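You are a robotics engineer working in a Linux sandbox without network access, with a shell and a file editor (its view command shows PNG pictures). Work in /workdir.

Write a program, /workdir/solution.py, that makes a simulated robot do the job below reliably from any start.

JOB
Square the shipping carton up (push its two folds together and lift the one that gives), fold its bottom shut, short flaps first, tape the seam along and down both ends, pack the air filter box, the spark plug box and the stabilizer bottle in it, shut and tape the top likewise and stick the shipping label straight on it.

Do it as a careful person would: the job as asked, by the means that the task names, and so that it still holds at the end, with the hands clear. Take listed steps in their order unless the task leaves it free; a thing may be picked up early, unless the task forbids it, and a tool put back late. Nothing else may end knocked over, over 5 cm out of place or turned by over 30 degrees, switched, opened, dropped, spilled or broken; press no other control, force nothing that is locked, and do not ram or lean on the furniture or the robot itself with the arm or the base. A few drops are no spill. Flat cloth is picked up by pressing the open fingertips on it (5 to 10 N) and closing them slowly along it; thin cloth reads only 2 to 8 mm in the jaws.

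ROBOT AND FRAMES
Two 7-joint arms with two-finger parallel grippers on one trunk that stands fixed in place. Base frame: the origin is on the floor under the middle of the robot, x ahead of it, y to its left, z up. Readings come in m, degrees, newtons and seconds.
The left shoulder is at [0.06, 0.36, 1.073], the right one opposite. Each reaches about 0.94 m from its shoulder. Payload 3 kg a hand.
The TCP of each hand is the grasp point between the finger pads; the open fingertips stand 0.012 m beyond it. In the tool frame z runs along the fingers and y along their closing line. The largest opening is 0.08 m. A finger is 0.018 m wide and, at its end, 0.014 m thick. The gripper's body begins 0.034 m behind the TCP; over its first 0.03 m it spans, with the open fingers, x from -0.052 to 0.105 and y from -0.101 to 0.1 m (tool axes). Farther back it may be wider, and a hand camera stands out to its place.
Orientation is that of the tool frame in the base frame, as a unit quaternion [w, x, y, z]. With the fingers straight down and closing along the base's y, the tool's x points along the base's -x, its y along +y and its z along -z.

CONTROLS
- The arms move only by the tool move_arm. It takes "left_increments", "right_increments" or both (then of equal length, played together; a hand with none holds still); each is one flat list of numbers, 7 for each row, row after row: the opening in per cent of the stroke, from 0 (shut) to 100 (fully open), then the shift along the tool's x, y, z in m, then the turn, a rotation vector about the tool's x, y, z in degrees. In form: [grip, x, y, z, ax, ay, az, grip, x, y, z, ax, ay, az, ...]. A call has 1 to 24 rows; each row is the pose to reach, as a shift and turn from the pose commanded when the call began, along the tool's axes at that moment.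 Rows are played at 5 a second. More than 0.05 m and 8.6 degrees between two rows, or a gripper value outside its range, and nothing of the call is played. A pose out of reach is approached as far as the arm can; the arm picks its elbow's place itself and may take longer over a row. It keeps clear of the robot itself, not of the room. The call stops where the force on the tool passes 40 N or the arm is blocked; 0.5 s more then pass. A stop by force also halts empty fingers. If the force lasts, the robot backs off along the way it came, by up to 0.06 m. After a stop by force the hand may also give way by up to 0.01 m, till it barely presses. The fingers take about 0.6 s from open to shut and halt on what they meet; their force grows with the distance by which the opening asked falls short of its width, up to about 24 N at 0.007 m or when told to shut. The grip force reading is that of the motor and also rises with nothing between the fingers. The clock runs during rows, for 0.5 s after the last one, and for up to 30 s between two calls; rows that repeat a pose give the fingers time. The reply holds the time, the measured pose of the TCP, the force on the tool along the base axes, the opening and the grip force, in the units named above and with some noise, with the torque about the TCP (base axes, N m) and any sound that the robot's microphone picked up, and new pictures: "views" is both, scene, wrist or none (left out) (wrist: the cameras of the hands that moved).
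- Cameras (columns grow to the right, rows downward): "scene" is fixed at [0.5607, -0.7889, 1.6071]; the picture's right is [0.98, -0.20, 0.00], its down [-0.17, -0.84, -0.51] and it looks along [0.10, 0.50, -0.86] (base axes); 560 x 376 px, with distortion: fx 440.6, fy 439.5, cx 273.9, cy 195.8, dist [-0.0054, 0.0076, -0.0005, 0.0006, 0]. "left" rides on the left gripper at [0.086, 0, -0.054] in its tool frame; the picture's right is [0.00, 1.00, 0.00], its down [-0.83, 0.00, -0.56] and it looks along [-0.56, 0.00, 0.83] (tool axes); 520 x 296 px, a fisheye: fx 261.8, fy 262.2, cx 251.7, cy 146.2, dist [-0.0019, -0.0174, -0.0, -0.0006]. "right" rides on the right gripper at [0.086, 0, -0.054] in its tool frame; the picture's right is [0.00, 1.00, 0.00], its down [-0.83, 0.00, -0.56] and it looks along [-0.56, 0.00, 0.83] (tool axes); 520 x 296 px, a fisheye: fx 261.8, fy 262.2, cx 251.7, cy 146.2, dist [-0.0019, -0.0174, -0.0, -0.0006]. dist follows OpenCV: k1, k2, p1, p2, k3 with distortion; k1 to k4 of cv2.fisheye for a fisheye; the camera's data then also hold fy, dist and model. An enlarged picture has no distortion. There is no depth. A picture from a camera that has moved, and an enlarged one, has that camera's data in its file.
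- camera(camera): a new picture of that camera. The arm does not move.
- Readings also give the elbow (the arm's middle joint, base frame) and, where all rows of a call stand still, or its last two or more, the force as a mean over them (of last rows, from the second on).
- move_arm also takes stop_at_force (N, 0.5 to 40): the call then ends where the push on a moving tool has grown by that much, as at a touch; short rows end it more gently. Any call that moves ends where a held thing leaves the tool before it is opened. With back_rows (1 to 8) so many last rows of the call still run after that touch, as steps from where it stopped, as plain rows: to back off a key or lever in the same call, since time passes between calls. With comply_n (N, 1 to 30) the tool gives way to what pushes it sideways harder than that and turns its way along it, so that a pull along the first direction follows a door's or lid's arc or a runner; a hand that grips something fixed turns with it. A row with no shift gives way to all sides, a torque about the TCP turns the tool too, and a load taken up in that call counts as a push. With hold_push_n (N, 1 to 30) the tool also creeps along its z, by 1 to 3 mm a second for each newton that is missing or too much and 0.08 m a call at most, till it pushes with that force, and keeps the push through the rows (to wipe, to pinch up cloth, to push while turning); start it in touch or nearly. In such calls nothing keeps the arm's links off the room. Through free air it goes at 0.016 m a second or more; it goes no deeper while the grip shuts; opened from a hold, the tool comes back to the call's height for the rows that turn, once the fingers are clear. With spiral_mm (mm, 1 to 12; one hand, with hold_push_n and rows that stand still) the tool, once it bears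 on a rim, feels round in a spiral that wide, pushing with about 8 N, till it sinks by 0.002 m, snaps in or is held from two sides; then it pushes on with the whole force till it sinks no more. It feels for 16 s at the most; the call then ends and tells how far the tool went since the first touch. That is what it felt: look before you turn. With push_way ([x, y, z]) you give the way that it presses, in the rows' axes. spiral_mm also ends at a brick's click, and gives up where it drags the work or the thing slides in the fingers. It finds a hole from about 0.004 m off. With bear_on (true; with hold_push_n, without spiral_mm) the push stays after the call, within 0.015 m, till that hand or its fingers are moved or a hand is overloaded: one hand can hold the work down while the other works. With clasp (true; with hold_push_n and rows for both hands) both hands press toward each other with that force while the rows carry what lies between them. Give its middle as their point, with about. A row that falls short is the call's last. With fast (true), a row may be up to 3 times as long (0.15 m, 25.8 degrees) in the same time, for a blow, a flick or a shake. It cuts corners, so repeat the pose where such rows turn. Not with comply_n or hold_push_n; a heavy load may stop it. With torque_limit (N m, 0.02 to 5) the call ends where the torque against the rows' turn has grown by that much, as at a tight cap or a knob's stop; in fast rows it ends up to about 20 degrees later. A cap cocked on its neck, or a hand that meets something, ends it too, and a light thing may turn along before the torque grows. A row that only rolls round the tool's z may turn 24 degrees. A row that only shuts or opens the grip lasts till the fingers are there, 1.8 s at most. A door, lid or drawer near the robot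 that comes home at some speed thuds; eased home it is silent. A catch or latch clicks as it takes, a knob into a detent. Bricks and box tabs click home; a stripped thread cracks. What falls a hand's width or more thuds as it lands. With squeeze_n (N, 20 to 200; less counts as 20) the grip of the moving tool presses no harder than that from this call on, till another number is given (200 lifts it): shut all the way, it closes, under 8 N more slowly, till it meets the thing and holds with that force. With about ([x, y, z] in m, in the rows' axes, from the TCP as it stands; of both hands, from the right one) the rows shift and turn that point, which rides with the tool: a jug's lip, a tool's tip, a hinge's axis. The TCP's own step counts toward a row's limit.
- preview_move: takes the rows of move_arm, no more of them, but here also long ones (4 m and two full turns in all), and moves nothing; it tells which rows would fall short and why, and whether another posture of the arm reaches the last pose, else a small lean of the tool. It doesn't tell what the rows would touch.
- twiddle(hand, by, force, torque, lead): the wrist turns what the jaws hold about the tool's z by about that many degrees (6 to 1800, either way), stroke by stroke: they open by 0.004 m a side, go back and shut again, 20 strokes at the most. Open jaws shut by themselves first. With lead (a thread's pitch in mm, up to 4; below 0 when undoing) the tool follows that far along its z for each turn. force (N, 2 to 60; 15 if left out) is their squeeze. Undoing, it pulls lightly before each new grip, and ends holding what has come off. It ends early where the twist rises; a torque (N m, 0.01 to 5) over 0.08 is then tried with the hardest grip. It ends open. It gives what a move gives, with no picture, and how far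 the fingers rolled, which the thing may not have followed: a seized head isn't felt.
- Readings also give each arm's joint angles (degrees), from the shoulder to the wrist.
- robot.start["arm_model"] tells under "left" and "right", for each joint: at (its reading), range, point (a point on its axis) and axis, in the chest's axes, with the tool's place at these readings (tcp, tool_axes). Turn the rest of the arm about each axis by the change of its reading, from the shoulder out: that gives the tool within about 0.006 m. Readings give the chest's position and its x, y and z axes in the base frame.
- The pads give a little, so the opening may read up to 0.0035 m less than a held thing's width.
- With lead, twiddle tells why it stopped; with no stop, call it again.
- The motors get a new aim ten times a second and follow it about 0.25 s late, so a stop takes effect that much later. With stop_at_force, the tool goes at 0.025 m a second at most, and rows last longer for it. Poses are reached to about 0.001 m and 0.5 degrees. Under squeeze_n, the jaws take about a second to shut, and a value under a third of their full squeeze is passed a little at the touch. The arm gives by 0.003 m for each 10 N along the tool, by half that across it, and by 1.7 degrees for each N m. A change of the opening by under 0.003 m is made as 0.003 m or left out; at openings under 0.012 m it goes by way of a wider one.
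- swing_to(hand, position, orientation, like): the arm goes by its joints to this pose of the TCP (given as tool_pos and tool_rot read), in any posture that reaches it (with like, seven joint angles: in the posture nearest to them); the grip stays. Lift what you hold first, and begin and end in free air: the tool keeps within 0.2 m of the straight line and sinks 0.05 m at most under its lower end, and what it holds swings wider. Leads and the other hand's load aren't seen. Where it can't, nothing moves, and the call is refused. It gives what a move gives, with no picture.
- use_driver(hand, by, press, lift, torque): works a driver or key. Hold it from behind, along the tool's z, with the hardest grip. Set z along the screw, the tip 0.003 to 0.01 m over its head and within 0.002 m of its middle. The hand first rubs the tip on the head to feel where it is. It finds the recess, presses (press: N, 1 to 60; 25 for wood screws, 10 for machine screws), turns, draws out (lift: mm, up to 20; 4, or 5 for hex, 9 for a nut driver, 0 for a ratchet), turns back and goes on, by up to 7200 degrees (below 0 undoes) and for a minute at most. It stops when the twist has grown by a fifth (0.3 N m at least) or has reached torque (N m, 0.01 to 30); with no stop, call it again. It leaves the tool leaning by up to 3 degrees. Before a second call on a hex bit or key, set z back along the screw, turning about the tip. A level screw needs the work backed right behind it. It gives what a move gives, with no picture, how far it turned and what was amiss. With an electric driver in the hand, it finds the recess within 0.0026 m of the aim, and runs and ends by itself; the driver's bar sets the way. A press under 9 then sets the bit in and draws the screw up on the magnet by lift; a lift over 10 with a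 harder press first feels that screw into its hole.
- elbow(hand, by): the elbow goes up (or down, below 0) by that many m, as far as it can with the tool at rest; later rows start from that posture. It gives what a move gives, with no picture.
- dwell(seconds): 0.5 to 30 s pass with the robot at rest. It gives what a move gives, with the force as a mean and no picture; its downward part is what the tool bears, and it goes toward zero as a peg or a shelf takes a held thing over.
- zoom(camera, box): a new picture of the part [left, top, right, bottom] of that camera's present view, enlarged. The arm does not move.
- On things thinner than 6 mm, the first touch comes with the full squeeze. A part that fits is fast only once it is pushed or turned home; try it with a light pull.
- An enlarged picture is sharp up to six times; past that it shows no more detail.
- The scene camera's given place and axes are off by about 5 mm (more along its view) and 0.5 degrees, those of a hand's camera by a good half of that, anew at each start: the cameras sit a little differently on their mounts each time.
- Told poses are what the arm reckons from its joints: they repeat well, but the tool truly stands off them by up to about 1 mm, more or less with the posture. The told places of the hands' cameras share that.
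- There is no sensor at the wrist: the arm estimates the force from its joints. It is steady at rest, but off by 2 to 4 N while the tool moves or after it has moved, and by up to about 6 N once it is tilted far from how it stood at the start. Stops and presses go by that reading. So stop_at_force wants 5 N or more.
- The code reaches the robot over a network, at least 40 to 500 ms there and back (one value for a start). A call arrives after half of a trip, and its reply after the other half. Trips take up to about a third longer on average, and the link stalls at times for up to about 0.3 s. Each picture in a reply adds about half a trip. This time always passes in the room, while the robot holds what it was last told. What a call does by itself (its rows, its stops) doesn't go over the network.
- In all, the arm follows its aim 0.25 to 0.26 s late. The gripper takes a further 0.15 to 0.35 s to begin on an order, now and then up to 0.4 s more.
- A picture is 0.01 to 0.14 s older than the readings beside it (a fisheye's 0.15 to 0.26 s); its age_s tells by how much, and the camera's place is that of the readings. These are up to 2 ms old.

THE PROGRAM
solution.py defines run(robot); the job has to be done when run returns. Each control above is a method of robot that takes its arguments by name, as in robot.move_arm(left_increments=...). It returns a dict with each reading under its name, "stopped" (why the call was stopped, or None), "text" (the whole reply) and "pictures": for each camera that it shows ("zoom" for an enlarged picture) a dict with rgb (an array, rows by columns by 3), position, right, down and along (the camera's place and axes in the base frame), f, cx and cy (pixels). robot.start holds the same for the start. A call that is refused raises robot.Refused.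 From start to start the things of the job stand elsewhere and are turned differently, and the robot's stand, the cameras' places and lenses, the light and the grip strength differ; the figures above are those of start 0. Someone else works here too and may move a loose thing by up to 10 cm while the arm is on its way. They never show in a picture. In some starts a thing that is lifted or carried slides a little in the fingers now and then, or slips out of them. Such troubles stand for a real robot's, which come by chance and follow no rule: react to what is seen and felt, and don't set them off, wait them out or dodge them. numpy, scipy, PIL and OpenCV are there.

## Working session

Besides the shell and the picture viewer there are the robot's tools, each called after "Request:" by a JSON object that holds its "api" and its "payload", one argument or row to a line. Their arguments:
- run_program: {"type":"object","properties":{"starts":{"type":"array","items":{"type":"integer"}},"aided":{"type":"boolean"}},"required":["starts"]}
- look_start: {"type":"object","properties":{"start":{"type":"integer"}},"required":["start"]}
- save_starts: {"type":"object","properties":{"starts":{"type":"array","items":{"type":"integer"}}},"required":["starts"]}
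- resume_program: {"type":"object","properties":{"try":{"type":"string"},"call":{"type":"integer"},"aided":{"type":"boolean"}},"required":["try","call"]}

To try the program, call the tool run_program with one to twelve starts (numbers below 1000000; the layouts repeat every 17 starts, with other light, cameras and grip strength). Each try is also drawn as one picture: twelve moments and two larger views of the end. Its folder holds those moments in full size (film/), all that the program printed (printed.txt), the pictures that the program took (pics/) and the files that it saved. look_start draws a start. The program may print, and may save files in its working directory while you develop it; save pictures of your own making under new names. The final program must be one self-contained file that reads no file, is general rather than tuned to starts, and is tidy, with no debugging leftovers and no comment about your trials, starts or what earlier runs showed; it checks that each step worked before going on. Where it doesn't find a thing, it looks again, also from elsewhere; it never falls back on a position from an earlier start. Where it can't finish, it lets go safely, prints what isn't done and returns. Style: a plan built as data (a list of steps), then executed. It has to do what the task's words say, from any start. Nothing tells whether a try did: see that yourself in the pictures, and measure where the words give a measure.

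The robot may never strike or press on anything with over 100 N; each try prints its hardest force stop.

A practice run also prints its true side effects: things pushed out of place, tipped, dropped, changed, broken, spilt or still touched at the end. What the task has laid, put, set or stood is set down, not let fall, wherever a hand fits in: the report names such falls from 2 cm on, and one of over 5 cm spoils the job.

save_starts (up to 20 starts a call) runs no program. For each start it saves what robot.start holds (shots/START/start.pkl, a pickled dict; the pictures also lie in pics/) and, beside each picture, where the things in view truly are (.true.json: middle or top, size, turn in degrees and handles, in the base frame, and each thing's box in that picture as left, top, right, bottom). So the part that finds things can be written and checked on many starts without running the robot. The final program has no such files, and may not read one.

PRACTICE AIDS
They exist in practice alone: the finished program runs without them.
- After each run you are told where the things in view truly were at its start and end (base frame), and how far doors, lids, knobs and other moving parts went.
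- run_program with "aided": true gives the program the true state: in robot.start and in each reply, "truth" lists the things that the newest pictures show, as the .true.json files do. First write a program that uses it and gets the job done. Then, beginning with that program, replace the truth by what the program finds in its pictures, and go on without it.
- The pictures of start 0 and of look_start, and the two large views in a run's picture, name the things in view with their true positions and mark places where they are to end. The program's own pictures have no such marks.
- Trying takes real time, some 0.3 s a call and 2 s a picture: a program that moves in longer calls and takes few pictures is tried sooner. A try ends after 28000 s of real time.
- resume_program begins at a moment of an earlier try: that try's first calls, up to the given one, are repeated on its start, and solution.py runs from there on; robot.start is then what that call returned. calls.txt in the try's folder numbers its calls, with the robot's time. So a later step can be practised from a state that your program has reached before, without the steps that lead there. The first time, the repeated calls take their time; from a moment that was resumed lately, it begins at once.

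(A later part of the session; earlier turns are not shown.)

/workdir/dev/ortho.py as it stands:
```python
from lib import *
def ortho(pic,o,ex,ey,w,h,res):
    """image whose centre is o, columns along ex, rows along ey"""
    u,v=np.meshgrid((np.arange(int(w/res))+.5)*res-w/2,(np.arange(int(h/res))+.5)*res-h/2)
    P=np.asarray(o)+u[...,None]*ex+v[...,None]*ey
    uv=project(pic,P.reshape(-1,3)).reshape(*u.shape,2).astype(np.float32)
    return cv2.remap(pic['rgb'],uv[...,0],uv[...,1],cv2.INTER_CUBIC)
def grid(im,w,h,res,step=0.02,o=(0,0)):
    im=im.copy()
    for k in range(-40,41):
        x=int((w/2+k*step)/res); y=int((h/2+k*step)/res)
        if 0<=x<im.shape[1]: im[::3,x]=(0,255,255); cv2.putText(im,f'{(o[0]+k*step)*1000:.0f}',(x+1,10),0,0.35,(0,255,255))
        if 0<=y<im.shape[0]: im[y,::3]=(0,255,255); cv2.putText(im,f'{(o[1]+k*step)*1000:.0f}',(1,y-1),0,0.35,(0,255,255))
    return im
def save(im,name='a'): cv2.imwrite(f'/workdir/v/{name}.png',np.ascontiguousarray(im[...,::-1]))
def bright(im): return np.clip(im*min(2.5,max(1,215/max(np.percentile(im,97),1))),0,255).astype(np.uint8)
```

```bash
cd /workdir && cat dev/ops.py dev/lib.py dev/geo.py dev/mont.py dev/lay.py
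```

```text
from lib import *
HA,HN=0.1133,0.0783
def cs(d): return np.cos(np.radians(d)),np.sin(np.radians(d))
def tip(c0,M0,c1,off,w0,p=25,sq=0.0,lo=0.1265,hi=0.1265,g=50):
    a=M0[:,0]; n=np.cross(Z,a); W={-1:[],1:[]};C=[]; cp,sp=cs(p)
    K=[0,*np.linspace(0,90,14),90]
    for k,ph in enumerate(K):
        Q=rot(-a,ph); M=Q@M0; c=c0+(c1-c0)*ph/90
        low=abs(M[2,1])*HN+abs(M[2,2])*(lo if M[2,2]>0 else hi); c=np.array([c[0],c[1],0.74+low+(0.012 if 0<k<len(K)-1 else 0)])
        w=Q@(Z*cs(w0)[0]+n*cs(w0)[1]); P=c+M@off
        for s in W:
            R=aim(-s*a*cp-w*sp,w); W[s].append((P+s*a*(HA-sq)-R@np.array([0.009,0,0.0123]),R,g))
        C.append((c,M))
    return W[-1],W[1],C
def sh(w,d): return (w[0]+d,*w[1:])
def do_tip(b,c0,M0,c1,off,w0,**k):
    a=M0[:,0]; L,R,C=tip(c0,M0,c1,off,w0,sq=0.004,**k)
    b.move(left=[sh(L[0],-0.03*a+0.12*Z),sh(L[0],-0.02*a)],right=[sh(R[0],0.03*a+0.12*Z),sh(R[0],0.02*a)],hold=1); b.show('pre')
    b.move(left=L[0],right=R[0],step=0.006,hold=2,views='scene'); b.rep('clasp')
    b.move(left=L[1],right=R[1],step=0.006,hold=2,views='scene'); b.rep('lift')
    b.move(left=L[2:8],right=R[2:8],step=0.01,turn=4,hold=0,views='scene'); b.rep('half')
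    b.move(left=L[8:],right=R[8:],step=0.006,turn=4,hold=2,views='scene'); b.rep('down')
    b.move(left=[sh(L[-1],-0.02*a),sh(L[-1],-0.04*a+0.15*Z)],right=[sh(R[-1],0.02*a),sh(R[-1],0.04*a+0.15*Z)],step=0.02,hold=1,views='both'); b.rep('free')
def tipbox(g,side):
    return np.array([(x,side*(g*0.0004+y),z) for x in(-.009,.009) for y in(0,.014) for z in(0.0123,0.0)])
def touch(R,pts,P,m):
    """TCP so that the lowest of pts along m lies at P (mean of the ties)"""
    W=pts@R.T; h=W@m; w=np.exp(-(h-h.min())/0.001); q=(W*w[:,None]).sum(0)/w.sum(); q=q+m*(h.min()-q@m)
    return P-q
def short_path(c,a,s,ths,rs,lams,dn=0.0,g=100,xs=-1):
    o=s*a; n=np.cross(Z,a); H=c+0.11*o+0.0445*Z+dn*n; W=[]
    for th,r,lam in zip(ths,rs,lams):
        d=Z*cs(th)[0]-o*cs(th)[1]; m=o*cs(th)[0]+Z*cs(th)[1]
        R=aim(-(Z*cs(lam)[0]+o*cs(lam)[1]),xs*n); side=np.sign(R[:,1]@-o)
        W.append((touch(R,tipbox(g,side),H+r*d+0.0033*m,m),R,g))
    return W
def long_path(c,a,s,ths,rs,lams,da=0.0,g=100,xs=1):
    n=np.cross(Z,a); o=s*n; H=c+0.075*o+0.0505*Z+da*a; W=[]
    pts=np.vstack([tipbox(g,1),tipbox(g,-1)])
    for th,r,lam in zip(ths,rs,lams):
        d=Z*cs(th)[0]-o*cs(th)[1]; m=o*cs(th)[0]+Z*cs(th)[1]
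        R=aim(-(Z*cs(lam)[0]+o*cs(lam)[1]),xs*o)
        W.append((touch(R,pts,H+r*d+0.0033*m,m),R,g))
    return W
def carry(c0,y0,c1,y1,p=13,sq=0.004,g=50,w=0,up=0.012,dz=0.0):
    L=[];R=[]; cp,sp=cs(p); K=[0,*np.linspace(0,1,8),1]
    for k,f in enumerate(K):
        a=rot(Z,y0+(y1-y0)*f)@X; n=np.cross(Z,a); P=c0+(c1-c0)*f+Z*(dz+(up if 0<k<len(K)-1 else 0)); ww=Z*cs(w)[0]+n*cs(w)[1]
        for s,W in((-1,L),(1,R)):
            M=aim(-s*a*cp-ww*sp,ww); W.append((P+s*a*(HA-sq)-M@np.array([0.009,0,0.0123]),M,g))
    return L,R
def pinch_path(c,a,sn,sa,ths,r=0.06,p=25,depth=0.006,g=0,xs=1):
    """long flap on side sn pinched at its end sa"""
    n=np.cross(Z,a); o=sn*n; e=sa*a; H=c+0.075*o+0.0505*Z+(0.107-depth)*e; W=[]
    for th in ths:
        d=Z*cs(th)[0]-o*cs(th)[1]; m=o*cs(th)[0]+Z*cs(th)[1]
        W.append((H+r*d+0.00165*m,aim(-e*cs(p)[0]-d*cs(p)[1],xs*d),g))
    return W
ROLLER=np.array([0.143,-0.053,0.0]); BLADE=np.array([0.1316,-0.026,0.0])
def gun_grasp(gam,u=-0.041,w=0.0):
    """tool pose in the gun frame (u,v,w)"""
    return np.array([u,-0.0155,w]),aim(-Z*cs(gam)[0]+X*cs(gam)[1],-X)
def gun_pose(P,t,be,gr,g=0):
    """roller centre at P, travelling along t, tilt be"""
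    u=-Z*cs(be)[0]+t*cs(be)[1]; v=-t*cs(be)[0]-Z*cs(be)[1]; G=np.column_stack([u,v,np.cross(u,v)])
    return (P+G@(gr[0]-ROLLER),G@gr[1],g)
def straddle(c,a,s,th,lam,half,press=0.0):
    t=-a; R=aim(-(Z*cs(lam)[0]+t*cs(lam)[1]),t); ct,st=cs(th)
    z=0.0505+((0.075-half)*ct+0.0033)/st-press
    return (c+s*t+z*Z-R@np.array([0.009,0,0.0123]),R,half/0.0004)
def flap_pinch(c,yaw,sn,g,dz=0.0,depth=0.018,top=0.1265,xs=-1):
    a=rot(Z,yaw)@X; n=np.cross(Z,a)
    return (c+sn*0.0767*n+Z*(top-depth+dz),aim(-Z,xs*a),g)
def roll_pose(top,t,s,phi,be,N,gr,h=0.0,d=0.0):
    """roller pressing with N on the lane; phi=-90 start wall, 0 top, 90 end wall"""
    m=Z*cs(phi)[0]+t*cs(phi)[1]; u=-Z*cs(be+11.5)[0]+t*cs(be+11.5)[1]; v=np.cross(np.cross(t,Z),u)
    P=top+s*t+h*Z+0.010*m+d*np.cross(t,Z)-N*(0.00036*(m@u)*u+0.0018*(m@v)*v)+0.002*Z
    return gun_pose(P,t,be,gr)
def side_hold(top,a,s,press,lam=45,off=0.055,g=100):
    n=np.cross(Z,a); R=aim(-(Z*cs(lam)[0]+n*cs(lam)[1]),n)
    return (top-s*a+off*n-press*Z-R@np.array([0.009,0,0.0123]),R,g)
def cpath(c0,M0,c1,M1,n=10,up=0.012,lo=0.0522,via=None):
    """carton poses; M columns a,n,open-top direction"""
    rv=Rot.from_matrix(M1@M0.T).as_rotvec(); out=[]
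    for k,f in enumerate([0,*np.linspace(0,1,n+1),1]):
        M=Rot.from_rotvec(rv*f).as_matrix()@M0; c=c0+(c1-c0)*f
        low=abs(M[2,0])*HA+abs(M[2,1])*HN+abs(M[2,2])*(lo if M[2,2]>0 else 0.1265)
        out.append((np.array([c[0],c[1],0.74+low+(up if 0<k<n+2 else 0)]),M))
    return out
def held(path,P,R,g):
    c0,M0=path[0]; return [(c+M@M0.T@(P-c0),M@M0.T@R,g) for c,M in path]
def clasp(c,n,off,w,half=HN,p=13,sq=0.004):
    """left (+n side) and right hand poses"""
    o=[]
    for s in(1,-1):
        R=aim(-s*n*cs(p)[0]-w*cs(p)[1],w); o.append((c+off+s*n*(half-sq)-R@np.array([0.009,0,0.0123]),R))
    return o
def end_pinch(c,a,sa,sn,th,r,p,depth,g,dz=0.0,out=0.0):
    """fingers on the end sa of long flap sn; r = height of the lowest finger corner over the hinge"""
    n=np.cross(Z,a); o=sn*n; e=sa*a; d=Z*cs(th)[0]-o*cs(th)[1]; m=o*cs(th)[0]+Z*cs(th)[1]
    H=c+0.075*o+0.0505*Z+(0.107-depth+out)*e+dz*Z
    return (H+(r+0.0123*cs(p)[1]+0.009*cs(p)[0])*d+0.00165*m,aim(-e*cs(p)[0]-d*cs(p)[1],d),g)
def top_pinch(c,yaw,sn,th,g,dz=0.0,back=0.0,depth=0.014,xs=-1):
    a=rot(Z,yaw)@X; o=sn*np.cross(Z,a); d=Z*cs(th)[0]-o*cs(th)[1]; m=o*cs(th)[0]+Z*cs(th)[1]
    return (c+0.075*o+(0.0505+dz)*Z+(0.076-depth+back)*d+0.00165*m,aim(-d,xs*a),g)
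def box_grasp(top,yaw,along,delta,dz=0.002):
    """x of the tool points to the gripped end; delta = camera-down pitch"""
    u=rot(Z,yaw)@X
    return (np.array(top)+along*u+dz*Z,aim(-u*cs(delta)[1]-Z*cs(delta)[0],u))
def drop_pose(c,w,x,s,z,ph,rho):
    l=np.cross(Z,w); return (np.array([c[0],c[1],z])+x*w+s*l,rot(w,rho)@aim(w*cs(ph)[1]-Z*cs(ph)[0],w))
def spread(c,o,half,hz,th,r=0.058,lam=25,g=60,back=0.0):
    R=aim(-Z*cs(lam)[0]-o*cs(lam)[1],o); d=Z*cs(th)[0]-o*cs(th)[1]
    return (c+half*o+hz*Z+r*d-R@np.array([0.009,0,0.0123+back]),R,g)
def do_spread(b,c,half,hz,mx):
    def W(*L): return {h:[spread(c,o,half,hz,t,back=k) for t,k in L] for h,o in(('left',Y),('right',-Y))}
    w=W((14,0.05)); b.move(left=[sh(w['left'][0],0.06*Y+0.05*Z),w['left'][0]],right=[sh(w['right'][0],-0.06*Y+0.05*Z),w['right'][0]],hold=1)
    b.move(**W((14,0)),step=0.015,hold=1)
    b.move(**W(*[(t,0) for t in np.linspace(0,mx,8)]),step=0.01,hold=10)
    b.move(**W(*[(u,0) for u in np.linspace(mx,-15,6)],(-15,0.08)),step=0.015,hold=2,views='wrist'); b.rep('spread')
def do_turn(b,c0,y0,c1,y1,sn,th):
    P=lambda f,g,dz=0,back=0: top_pinch(c0+(c1-c0)*f,y0+(y1-y0)*f,sn,th,g,dz,back)
    b.move(right=P(0,50,back=0.06))
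    b.move(right=[P(0,50)]*2+[P(0,0)]*5+[P(0,0,0.002)],step=0.02)
    b.move(right=[P(f,0,0.002) for f in np.linspace(0,1,11)]+[P(1,0)],turn=5,hold=1)
    b.move(right=[P(1,40)]*3+[P(1,40,back=0.06)],hold=1,views='wrist'); b.rep('turned')
def push(c,o,half,hz,th,r,lam,g=60):
    d=Z*cs(th)[0]-o*cs(th)[1]; m=o*cs(th)[0]+Z*cs(th)[1]; R=aim(-(Z*cs(lam)[0]+o*cs(lam)[1]),-o)
    return (touch(R,np.vstack([tipbox(g,1),tipbox(g,-1)]),c+half*o+hz*Z+r*d+0.0033*m,m),R,g)
import numpy as np, cv2
from scipy.spatial.transform import Rotation as Rot, Slerp
np.set_printoptions(precision=4, suppress=True, linewidth=160)
X,Y,Z=np.eye(3)
def unit(v): v=np.asarray(v,float); return v/np.linalg.norm(v)
def rot(axis,deg): return Rot.from_rotvec(unit(axis)*np.radians(deg)).as_matrix()
def q2R(q): return Rot.from_quat([q[1],q[2],q[3],q[0]]).as_matrix()
def R2q(R): q=Rot.from_matrix(R).as_quat(); return [float(q[3]),float(q[0]),float(q[1]),float(q[2])]
def aim(z,x):
    z=unit(z); x=np.asarray(x,float); x=unit(x-z*(x@z)); return np.column_stack([x,np.cross(z,x),z])
def ang(A,B): return np.degrees(np.linalg.norm(Rot.from_matrix(A.T@B).as_rotvec()))
DOWN=aim(-Z,-X)
def project(pic,P):
    d=np.atleast_2d(P)-pic['position']; c=np.stack([d@pic['right'],d@pic['down'],d@pic['along']],-1)
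    f=pic['f']; fy=pic.get('fy',f); m=pic.get('model')
    if m=='fisheye':
        r=np.hypot(c[...,0],c[...,1])+1e-12; th=np.arctan2(r,c[...,2]); k=pic['dist']
        td=th*(1+k[0]*th**2+k[1]*th**4+k[2]*th**6+k[3]*th**8); x=c[...,0]*td/r; y=c[...,1]*td/r
    else:
        x=c[...,0]/c[...,2]; y=c[...,1]/c[...,2]
        if m=='radial':
            k1,k2,p1,p2,k3=pic['dist']; r2=x*x+y*y; s=1+k1*r2+k2*r2**2+k3*r2**3
            x,y=x*s+2*p1*x*y+p2*(r2+2*x*x),y*s+p1*(r2+2*y*y)+2*p2*x*y
    return np.stack([f*x+pic['cx'],fy*y+pic['cy']],-1)
def ray(pic,uv):
    uv=np.atleast_2d(np.asarray(uv,float)); f=pic['f']; fy=pic.get('fy',f); m=pic.get('model')
    x=(uv[:,0]-pic['cx'])/f; y=(uv[:,1]-pic['cy'])/fy; z=np.ones_like(x)
    if m=='fisheye':
        td=np.hypot(x,y)+1e-12; th=td.copy(); k=pic['dist']
        for _ in range(12): th=td/(1+k[0]*th**2+k[1]*th**4+k[2]*th**6+k[3]*th**8)
        x,y,z=x/td*np.sin(th),y/td*np.sin(th),np.cos(th)
    elif m=='radial':
        k1,k2,p1,p2,k3=pic['dist']; x0,y0=x.copy(),y.copy()
        for _ in range(8):
            r2=x*x+y*y; s=1+k1*r2+k2*r2**2+k3*r2**3
            x,y=(x0-2*p1*x*y-p2*(r2+2*x*x))/s,(y0-p1*(r2+2*y*y)-2*p2*x*y)/s
    d=np.outer(x,pic['right'])+np.outer(y,pic['down'])+np.outer(z,pic['along'])
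    return d/np.linalg.norm(d,axis=1,keepdims=True)
def on_plane(pic,uv,p0,n=Z):
    if np.isscalar(p0): p0=Z*p0
    d=ray(pic,uv); t=((p0-pic['position'])@n)/(d@n); return pic['position']+d*t[:,None]
def loadpic(path):
    import json
    path=path.replace('.png','').replace('.json','')
    p={k:(np.array(v) if isinstance(v,list) else v) for k,v in json.load(open(path+'.json')).items()}
    p['rgb']=cv2.imread(path+'.png')[...,::-1].copy(); return p
def tri(obs):
    A=np.zeros((3,3)); b=np.zeros(3)
    for pic,uv in obs:
        d=ray(pic,uv)[0]; M=np.eye(3)-np.outer(d,d); A+=M; b+=M@pic['position']
    return np.linalg.solve(A,b)
class Bot:
    def __init__(s,robot):
        s.r=robot; s.last=robot.start; s.cmd={}; s.grip={}; s.truth={}; s.n=0; s.fresh={}
        for h in('left','right'):
            s.cmd[h]=s.pose(h); s.grip[h]=min(100,round(s.last[h+'_finger_gap']/0.0008)) if h+'_finger_gap' in s.last else 100
        s.take(robot.start)
    def take(s,r):
        if 'left_tool_pos' in r or 'right_tool_pos' in r: s.last={**s.last,**r}
        for l in r.get('text','').split('\n'):
            if l.startswith('heard') and r is not s.r.start: print('   **',l)
        t=r.get('truth')
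        if t:
            if isinstance(t,dict): t=t.get('things',[])
            s.fresh={x['name'].replace('shipping carton ',''):x for x in t}; s.truth.update(s.fresh)
        return r
    def pose(s,h): return np.array(s.last[h+'_tool_pos'],float),q2R(s.last[h+'_tool_rot'])
    def force(s,h): return np.array(s.last[h+'_ft_force'])
    def q(s,h): return np.array(s.last[h+'_joint angles'])
    def show(s,tag=''):
        o=f"{tag} t={s.last['clock']:.1f}"
        for h in('left','right'):
            p,R=s.pose(h); o+=f" | {h[0]} {p} e{np.linalg.norm(p-s.cmd[h][0])*1000:.0f}/{ang(R,s.cmd[h][1]):.0f} F{np.round(s.force(h),1)} g{s.last[h+'_finger_gap']*1000:.1f}"
        if s.last.get('stopped'): o+=' STOP '+str(s.last['stopped'])
        print(o)
    def play(s,paths,**kw):
        """paths: {hand: [(p,R,grip)...]} one entry per row"""
        n=max(len(v) for v in paths.values()); views=kw.pop('views','none')
        paths={h:v+[v[-1]]*(n-len(v)) for h,v in paths.items()}
        nc=-(-n//24); per=-(-n//nc)
        for a in range(0,n,per):
            args={}; bad=False
            for h,v in paths.items():
                p0,R0=s.cmd[h]; rows=[]
                for p,R,g in v[a:a+per]:
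                    rows+=[float(g),*map(float,R0.T@(p-p0)),*map(float,np.degrees(Rot.from_matrix(R0.T@R).as_rotvec()))]
                args[h+'_increments']=rows
            r=s.take(s.r.move_arm(**args,views=views if a+per>=n else 'none',**kw)); s.n+=1
            for h,v in paths.items():
                p,R,g=v[min(a+per,n)-1]; s.grip[h]=g; pm,Rm=s.pose(h)
                if r['stopped'] or 'hold_push_n' in kw or 'comply_n' in kw or np.linalg.norm(pm-p)>0.03 or ang(R,Rm)>8:
                    if not r['stopped']: print('  resync',h,pm-p,round(ang(R,Rm),1),r['text'].split('\n')[0][:200])
                    s.cmd[h]=(pm,Rm); bad=bad or not('hold_push_n' in kw or 'comply_n' in kw)
                else: s.cmd[h]=(p,R)
            if r['stopped'] or bad: break
        return r
    def move(s,left=None,right=None,step=0.04,turn=8,hold=0,**kw):
        """each: waypoint or list of waypoints (p,R,grip); None keeps"""
        W={h:(w if isinstance(w,list) else [w]) for h,w in(('left',left),('right',right)) if w is not None}
        m=max(len(w) for w in W.values()); cur={h:(*s.cmd[h],s.grip[h]) for h in W}; paths={h:[] for h in W}
        for i in range(m):
            nx={}
            for h,w in W.items():
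                t=tuple(w[min(i,len(w)-1)]); t=t+(None,)*(3-len(t))
                nx[h]=tuple(c if v is None else (np.asarray(v,float) if j<2 else v) for j,(v,c) in enumerate(zip(t,cur[h])))
            n=max(1,*[int(np.ceil(max(np.linalg.norm(nx[h][0]-cur[h][0])/step,ang(nx[h][1],cur[h][1])/turn)-1e-6)) for h in W])
            for h in W:
                rv=Rot.from_matrix(cur[h][1].T@nx[h][1]).as_rotvec()
                for k in range(1,n+1):
                    paths[h].append((cur[h][0]+(nx[h][0]-cur[h][0])*k/n,cur[h][1]@Rot.from_rotvec(rv*k/n).as_matrix(),nx[h][2]))
            cur=nx
        for h in W: paths[h]+=[paths[h][-1]]*hold
        return s.play(paths,**kw)
    def swing(s,h,p,R,like=None):
        kw={} if like is None else {'like':[float(v) for v in like]}
        r=s.take(s.r.swing_to(hand=h,position=[float(v) for v in p],orientation=R2q(R),**kw)); s.cmd[h]=(np.array(p,float),R) if not r['stopped'] else s.pose(h); return r
    def cam(s,c): return s.take(s.r.camera(camera=c))['pictures'][c]
    def zoom(s,c,box): return s.take(s.r.zoom(camera=c,box=[int(v) for v in box]))['pictures']['zoom']
    def look(s,P,rad,scene):
        uv=project(scene,P)[0]; k=scene['f']*rad/np.linalg.norm(np.asarray(P)-scene['position'])
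        return s.zoom('scene',[max(0,uv[0]-1.49*k),max(0,uv[1]-k),min(560,uv[0]+1.49*k),min(376,uv[1]+k)])
    def dwell(s,t): return s.take(s.r.dwell(seconds=t))
    def angles(s):
        return ' '.join(f"{''.join(w[0] for w in n.split())}={t['now']:.0f}" for n,t in sorted(s.fresh.items()) if 'now' in t)
    def rep(s,t=''):
        s.show(str(t)); c=s.fresh.get('shipping carton'); w=s.fresh.get('back wall')
        print('   ',s.angles(),*([c['centre'],c['yaw'],c['tilt']] if c else []),*(['bw',w['centre']] if w else []))
    def lookat(s,c,P,h=0.04,pic=None):
        pic=pic or s.cam(c); uv=project(pic,P)[0]; k=pic['f']*h/np.linalg.norm(P-pic['position']); H,W=pic['rgb'].shape[:2]
        return s.zoom(c,[max(0,uv[0]-k),max(0,uv[1]-k),min(W,uv[0]+k),min(H,uv[1]+k)])
    def tq(s,h): return np.array(s.last[h+'_ft_torque'])
    def brief(s,h,tag='',f0=0):
        p,R=s.pose(h); e=Rot.from_matrix(R@s.cmd[h][1].T).as_rotvec()
        print(tag,'e',np.round((p-s.cmd[h][0])*1000,1),np.round(np.degrees(e),1),'F',np.round(s.force(h)-f0,1),'T',s.tq(h),'g',round(s.last[h+'_finger_gap']*1000,1),s.last.get('stopped') or '')
from lib import *
def _hull(c0,c1,n=0.008):
    """sample the surface of a frustum between two rectangles (x0,x1,y0,y1,z)"""
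    P=[]; nz=max(2,int(abs(c1[4]-c0[4])/n)+2)
    for k,s in enumerate(np.linspace(0,1,nz)):
        x0,x1,y0,y1,z=np.array(c0)*(1-s)+np.array(c1)*s
        xs=np.linspace(x0,x1,max(2,int((x1-x0)/n)+2)); ys=np.linspace(y0,y1,max(2,int((y1-y0)/n)+2))
        for i,x in enumerate(xs):
            for j,y in enumerate(ys):
                if k in(0,nz-1) or i in(0,len(xs)-1) or j in(0,len(ys)-1): P.append((x,y,z))
    return np.array(P)
_c={}
def hand(grip):
    if grip in _c: return _c[grip]
    g=grip*0.0004; parts={}
    f=np.vstack([_hull((-.009,.009,g,g+.014,.0123),(-.009,.009,g,g+.014,-.006),0.003)])
    k=np.vstack([_hull((-.009,.009,g+.008,g+.014,-.006),(-.0105,.0105,g+.012,g+.026,-.024),0.004),_hull((-.0105,.0105,g+.012,g+.026,-.024),(-.0105,.0105,g+.012,g+.026,-.034),0.004)])
    parts['tip']=np.vstack([f,f*[1,-1,1]]); parts['finger']=np.vstack([k,k*[1,-1,1]])
    parts['body']=np.vstack([_hull((-.016,.016,-.096,.096,-.034),(-.021,.021,-.102,.102,-.05),0.005),_hull((-.021,.021,-.102,.102,-.05),(-.027,.027,-.1,.1,-.11)),_hull((-.03,.03,-.1,.1,-.11),(-.02,.02,-.1,.1,-.127))])
    parts['box']=_hull((-.052,-.028,-.04,.04,-.042),(-.052,-.028,-.04,.04,-.085))
    cube=_hull((-.013,.013,-.013,.013,.013),(-.013,.013,-.013,.013,-.013),0.005)@rot(Y,-34).T+[.093,0,-.065]
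    parts['cam']=np.vstack([cube,np.linspace([.03,0,-.092],[.09,0,-.066],10)])
    t=np.linspace(0,2*np.pi,24,endpoint=False)
    parts['wrist']=np.array([(.047*np.cos(a),.047*np.sin(a),z) for a in t for z in np.arange(-.11,-.26,-.01)])
    _c[grip]=parts; return parts
def sd(P,box):
    c,R,h=box; d=np.abs((P-c)@R)-h
    return np.linalg.norm(np.maximum(d,0),axis=1)+np.minimum(d.max(1),0)
def clear(pose,boxes,table=0.74):
    p,R,g=pose; out={}
    for k,P in hand(g).items():
        W=P@R.T+p; best=((W[:,2]-table).min(),'table')
        for n,b in boxes.items(): best=min(best,(sd(W,b).min(),n))
        out[k]=best
    return out
def fmt(c): return ' '.join(f'{k}:{v[0]*1000:.0f}({v[1]})' for k,v in c.items())
def carton(c,M,up=(0,0,0,0),dn=(0,0,0,0)):
    """c centre of the walls' box, M columns a,n,up; flap angles: -a,+a,-n,+n"""
    a,n,u=M.T; t=0.0033; B={}
    for s in(-1,1):
        B[f'wa{s}']=(c+s*(0.11+t/2)*a,M,np.array([t/2,0.075,0.0445])); B[f'wn{s}']=(c+s*(0.075+t/2)*n,M,np.array([0.11,t/2,0.0505]))
    for e,A,tag in((1,up,'U'),(-1,dn,'D')):
        if A is None: continue
        for i,(o,w,hd,hw,hz,L) in enumerate([(-a,n,.11,.072,.0445,.078),(a,n,.11,.072,.0445,.078),(-n,a,.075,.107,.0505,.076),(n,a,.075,.107,.0505,.076)]):
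            th=np.radians(A[i]); d=e*u*np.cos(th)-o*np.sin(th); m=o*np.cos(th)+e*u*np.sin(th)
            B[f'{tag}{i}']=(c+hd*o+e*hz*u+d*L/2+m*t/2,np.column_stack([d,m,w]),np.array([L/2,t/2,hw]))
    return B
import sys,glob,cv2,numpy as np
# mont.py run pattern [cols] [width] [from] [to]
run=glob.glob(f'/workdir/runs/{sys.argv[1]}*')[0]; pat=sys.argv[2] if len(sys.argv)>2 else ''
cols=int(sys.argv[3]) if len(sys.argv)>3 else 3; w=int(sys.argv[4]) if len(sys.argv)>4 else 560
fs=sorted(f for p in pat.split(',') for f in glob.glob(f'{run}/pics/*{p}*.png')) if pat!='film' else sorted(glob.glob(f'{run}/film/*.png'))
fs=fs[int(sys.argv[5]) if len(sys.argv)>5 else 0:int(sys.argv[6]) if len(sys.argv)>6 else None]
h=w*376//560; ims=[]
for f in fs:
    im=cv2.imread(f); k=min(w/im.shape[1],h/im.shape[0]); im=cv2.resize(im,None,fx=k,fy=k,interpolation=cv2.INTER_AREA if k<1 else cv2.INTER_CUBIC)[:h,:w]
    g=np.percentile(im,97); im=np.clip(im*min(2.0,max(1,215/max(g,1))),0,255).astype(np.uint8)
    o=np.zeros((h,w,3),np.uint8); o[:im.shape[0],:im.shape[1]]=im; cv2.putText(o,f.split('/')[-1][:-4],(3,14),0,0.45,(0,255,255),1); ims.append(o)
while len(ims)%cols: ims.append(np.zeros((h,w,3),np.uint8))
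cv2.imwrite('/workdir/v/a.png',np.vstack([np.hstack(ims[i:i+cols]) for i in range(0,len(ims),cols)])); print(len(fs))
import sys,json,glob,pickle; sys.path.insert(0,'/workdir/dev')
from ortho import *
def truth(n):
    T={}
    for f in glob.glob(f'/workdir/shots/{n}/pics/*.true.json'):
        d=json.load(open(f))
        for x in (d if isinstance(d,list) else d['things']): T[x['name'].replace('shipping carton ','')]=x
    return T
if __name__=='__main__':
  ims=[]
  for n in range(17):
    T=truth(n); p=loadpic(f'/workdir/shots/{n}/pics/000_scene'); res=0.0028; o=np.array([0.8,-0.2,0.745])
    im=bright(ortho(p,o,-Y,-X,1.12,0.72,res)).copy()
    px=lambda P:(int((0.56-(P[1]-o[1]))/res),int((0.36-(P[0]-o[0]))/res))
    s=f'{n:2d}'
    for k,col in(('air filter box',(0,128,255)),('spark plug box',(255,255,0)),('stabilizer bottle',(0,255,0)),('label feeder',(255,0,255)),('red tape gun',(255,0,0)),('shipping label',(255,255,255)),('shipping carton',(0,255,255))):
        if k not in T: s+=f' | {k[:3]} --'; continue
        t=T[k]; c=np.array(t['centre']); a=rot(Z,t['yaw'])@X; m=np.cross(Z,a); sz=t['size']
        if k=='shipping carton': c=c+0.075*a; sz=[0.37,0.253]
        cv2.polylines(im,[np.array([px(c+a*i*sz[0]/2+m*j*sz[1]/2) for i,j in((1,1),(1,-1),(-1,-1),(-1,1))])],True,col,1)
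        s+=f" | {k.split()[-1][:3] if 'ship' in k or 'gun' in k else k[:3]} {c[0]*1000:.0f},{c[1]*1000:.0f},{t['yaw']:.0f}"
    for x in(0.6,0.8): im[px((x,0))[1],::4]=255
    for y in(0,-0.4): im[::4,px((0,y))[0]]=255
    cv2.putText(im,str(n),(3,18),0,0.7,(255,255,0),2); ims.append(im); print(s)
  ims+= [ims[0]*0]*3
  save(np.vstack([np.hstack(ims[i:i+4]) for i in range(0,20,4)]))
```

```bash
cd /workdir && ls runs | tr '\n' ' '; ls runs/003_start16/pics runs/002_start0/pics; cat runs/058_start14/printed.txt | tail -30
```

```text
002_start0 003_start16 004_start16 005_start16 006_start16 007_start16 008_start14 009_start14 010_start14 011_start14 012_start16 013_start16 014_start16 015_start16 016_start16 017_start14 018_start14 019_start14 020_start14 021_start14 022_start14 023_start14 024_start14 025_start14 026_start14 027_start14 028_start14 029_start14 030_start14 031_start16 032_start14 033_start14 034_start14 035_start14 036_start14 037_start14 038_start14 039_start14 040_start14 041_start14 042_start14 043_start14 044_start14 045_start14 046_start14 047_start14 048_start14 049_start14 050_start14 051_start14 052_start14 053_start14 054_start14 055_start14 056_start14 057_start14 058_start14 runs/002_start0/pics:
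000_left.json
000_left.png
000_right.json
000_right.png
000_scene.json
000_scene.png
001_zoom.json
001_zoom.png
002_zoom.json
002_zoom.png
003_zoom.json
003_zoom.png
004_zoom.json
004_zoom.png
005_zoom.json
005_zoom.png
006_zoom.json
006_zoom.png
007_zoom.json
007_zoom.png
008_zoom.json
008_zoom.png

runs/003_start16/pics:
000_left.json
000_left.png
000_right.json
000_right.png
000_scene.json
000_scene.png
001_right.json
001_right.png
002_zoom.json
002_zoom.png
003_right.json
003_right.png
005_zoom.json
005_zoom.png
006_right.json
006_right.png
007_zoom.json
007_zoom.png
008_right.json
008_right.png
009_zoom.json
009_zoom.png
010_right.json
010_right.png
012_zoom.json
012_zoom.png
016_zoom.json
016_zoom.png
018_zoom.json
018_zoom.png
135 t=578 | l e[ 0. -1. -0.] 0.3 F[ 1. -4.  0.] g80.0 q[ 60  58 -30  80  66  47  -2] | r e[-0.  1. -0.] 0.1 F[1. 4. 2.] g80.0 q[ 20  37 -27 113  56  52 -46]
     btf=-14 bw=90 fbf=90 ftf=-17 ltf=133 lw=90 rbf=90 rtf=133 rw=90 [ 0.66  -0.248  0.792] -90.0 90
free t=596 | l e[ 0.  1. -0.] 0.3 F[1. 1. 1.] g80.0 q[ 54  41 -27  94  76  50 -17] | r e[-0. -1. -0.] 0.6 F[1. 0. 1.] g80.0 q[  9  29 -27 109  55  72 -48]
     bbf=90 btf=-14 bw=90 fbf=90 ftf=-17 ltf=81 lw=90 rbf=90 rtf=81 rw=90 [ 0.66  -0.248  0.792] -90.0 90
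turned t=617 | l e[1. 1. 1.] 0.3 F[1. 1. 0.] g80.0 q[ 69 -20 -45 132 -16  63  33] | r e[ 0. -2.  0.] 0.4 F[1. 1. 1.] g32.3 q[  0  20  -3 109  19  52 -14]
     bbf=90 btf=-14 bw=90 ftf=-17 lbf=90 ltf=81 lw=90 rbf=90 rtf=80 rw=90 [ 0.6795 -0.2515  0.792 ] 0.0 90
20 t=630 | l e[ 1.  3. -1.] 0.3 F[0. 6. 1.] g80.0 q[  53   56  -27   72   83   53 -101] | r e[ 1. -4.  1.] 0.3 F[ 1. -5.  3.] g79.6 q[ -22   32   16  106   45   61 -127]
     bbf=90 btf=17 bw=90 ftf=17 ltf=81 lw=90 rtf=81 rw=90 [ 0.679  -0.2525  0.792 ] 0.0 90
27 t=632 | l e[3. 7. 2.] 0.4 F[ 0. 14.  3.] g80.0 q[  53   56  -27   70   82   53 -100] | r e[ 2. -9.  2.] 0.4 F[ -0. -14.   6.] g79.6 q[ -22   32   16  106   45   60 -126]
     btf=19 bw=90 ftf=19 ltf=81 lw=90 rtf=81 rw=90 [ 0.679  -0.2525  0.792 ] 0.0 90
34 t=633 | l e[ 5. 11.  4.] 0.2 F[ 1. 21.  8.] g80.0 q[ 53  57 -27  69  81  53 -99] | r e[  2. -13.   4.] 0.6 F[ -0. -20.   9.] g79.6 q[ -21   32   15  106   44   59 -126]
     bbf=90 btf=21 bw=90 ftf=21 ltf=82 lw=90 rtf=82 rw=90 [ 0.679  -0.2525  0.792 ] 0.0 90
41 t=634 | l e[ 8. 15.  6.] 0.1 F[ 2. 28. 12.] g80.0 q[ 53  58 -28  67  80  54 -97] | r e[  3. -18.   6.] 0.6 F[  0. -26.  12.] g79.6 q[ -20   31   15  106   44   58 -125]
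     bbf=90 btf=24 bw=90 ftf=24 ltf=83 lw=90 rtf=83 rw=90 [ 0.679  -0.2525  0.792 ] 0.0 90
```

View /workdir/start0/pics/000_scene.png

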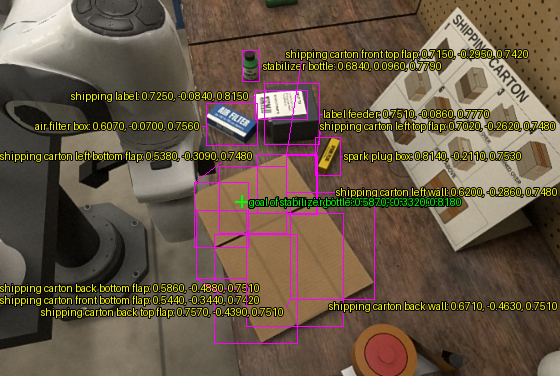

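```bash
cd /workdir && python3 dev/mont.py 002 zoom 3 560
```

```text
8
```

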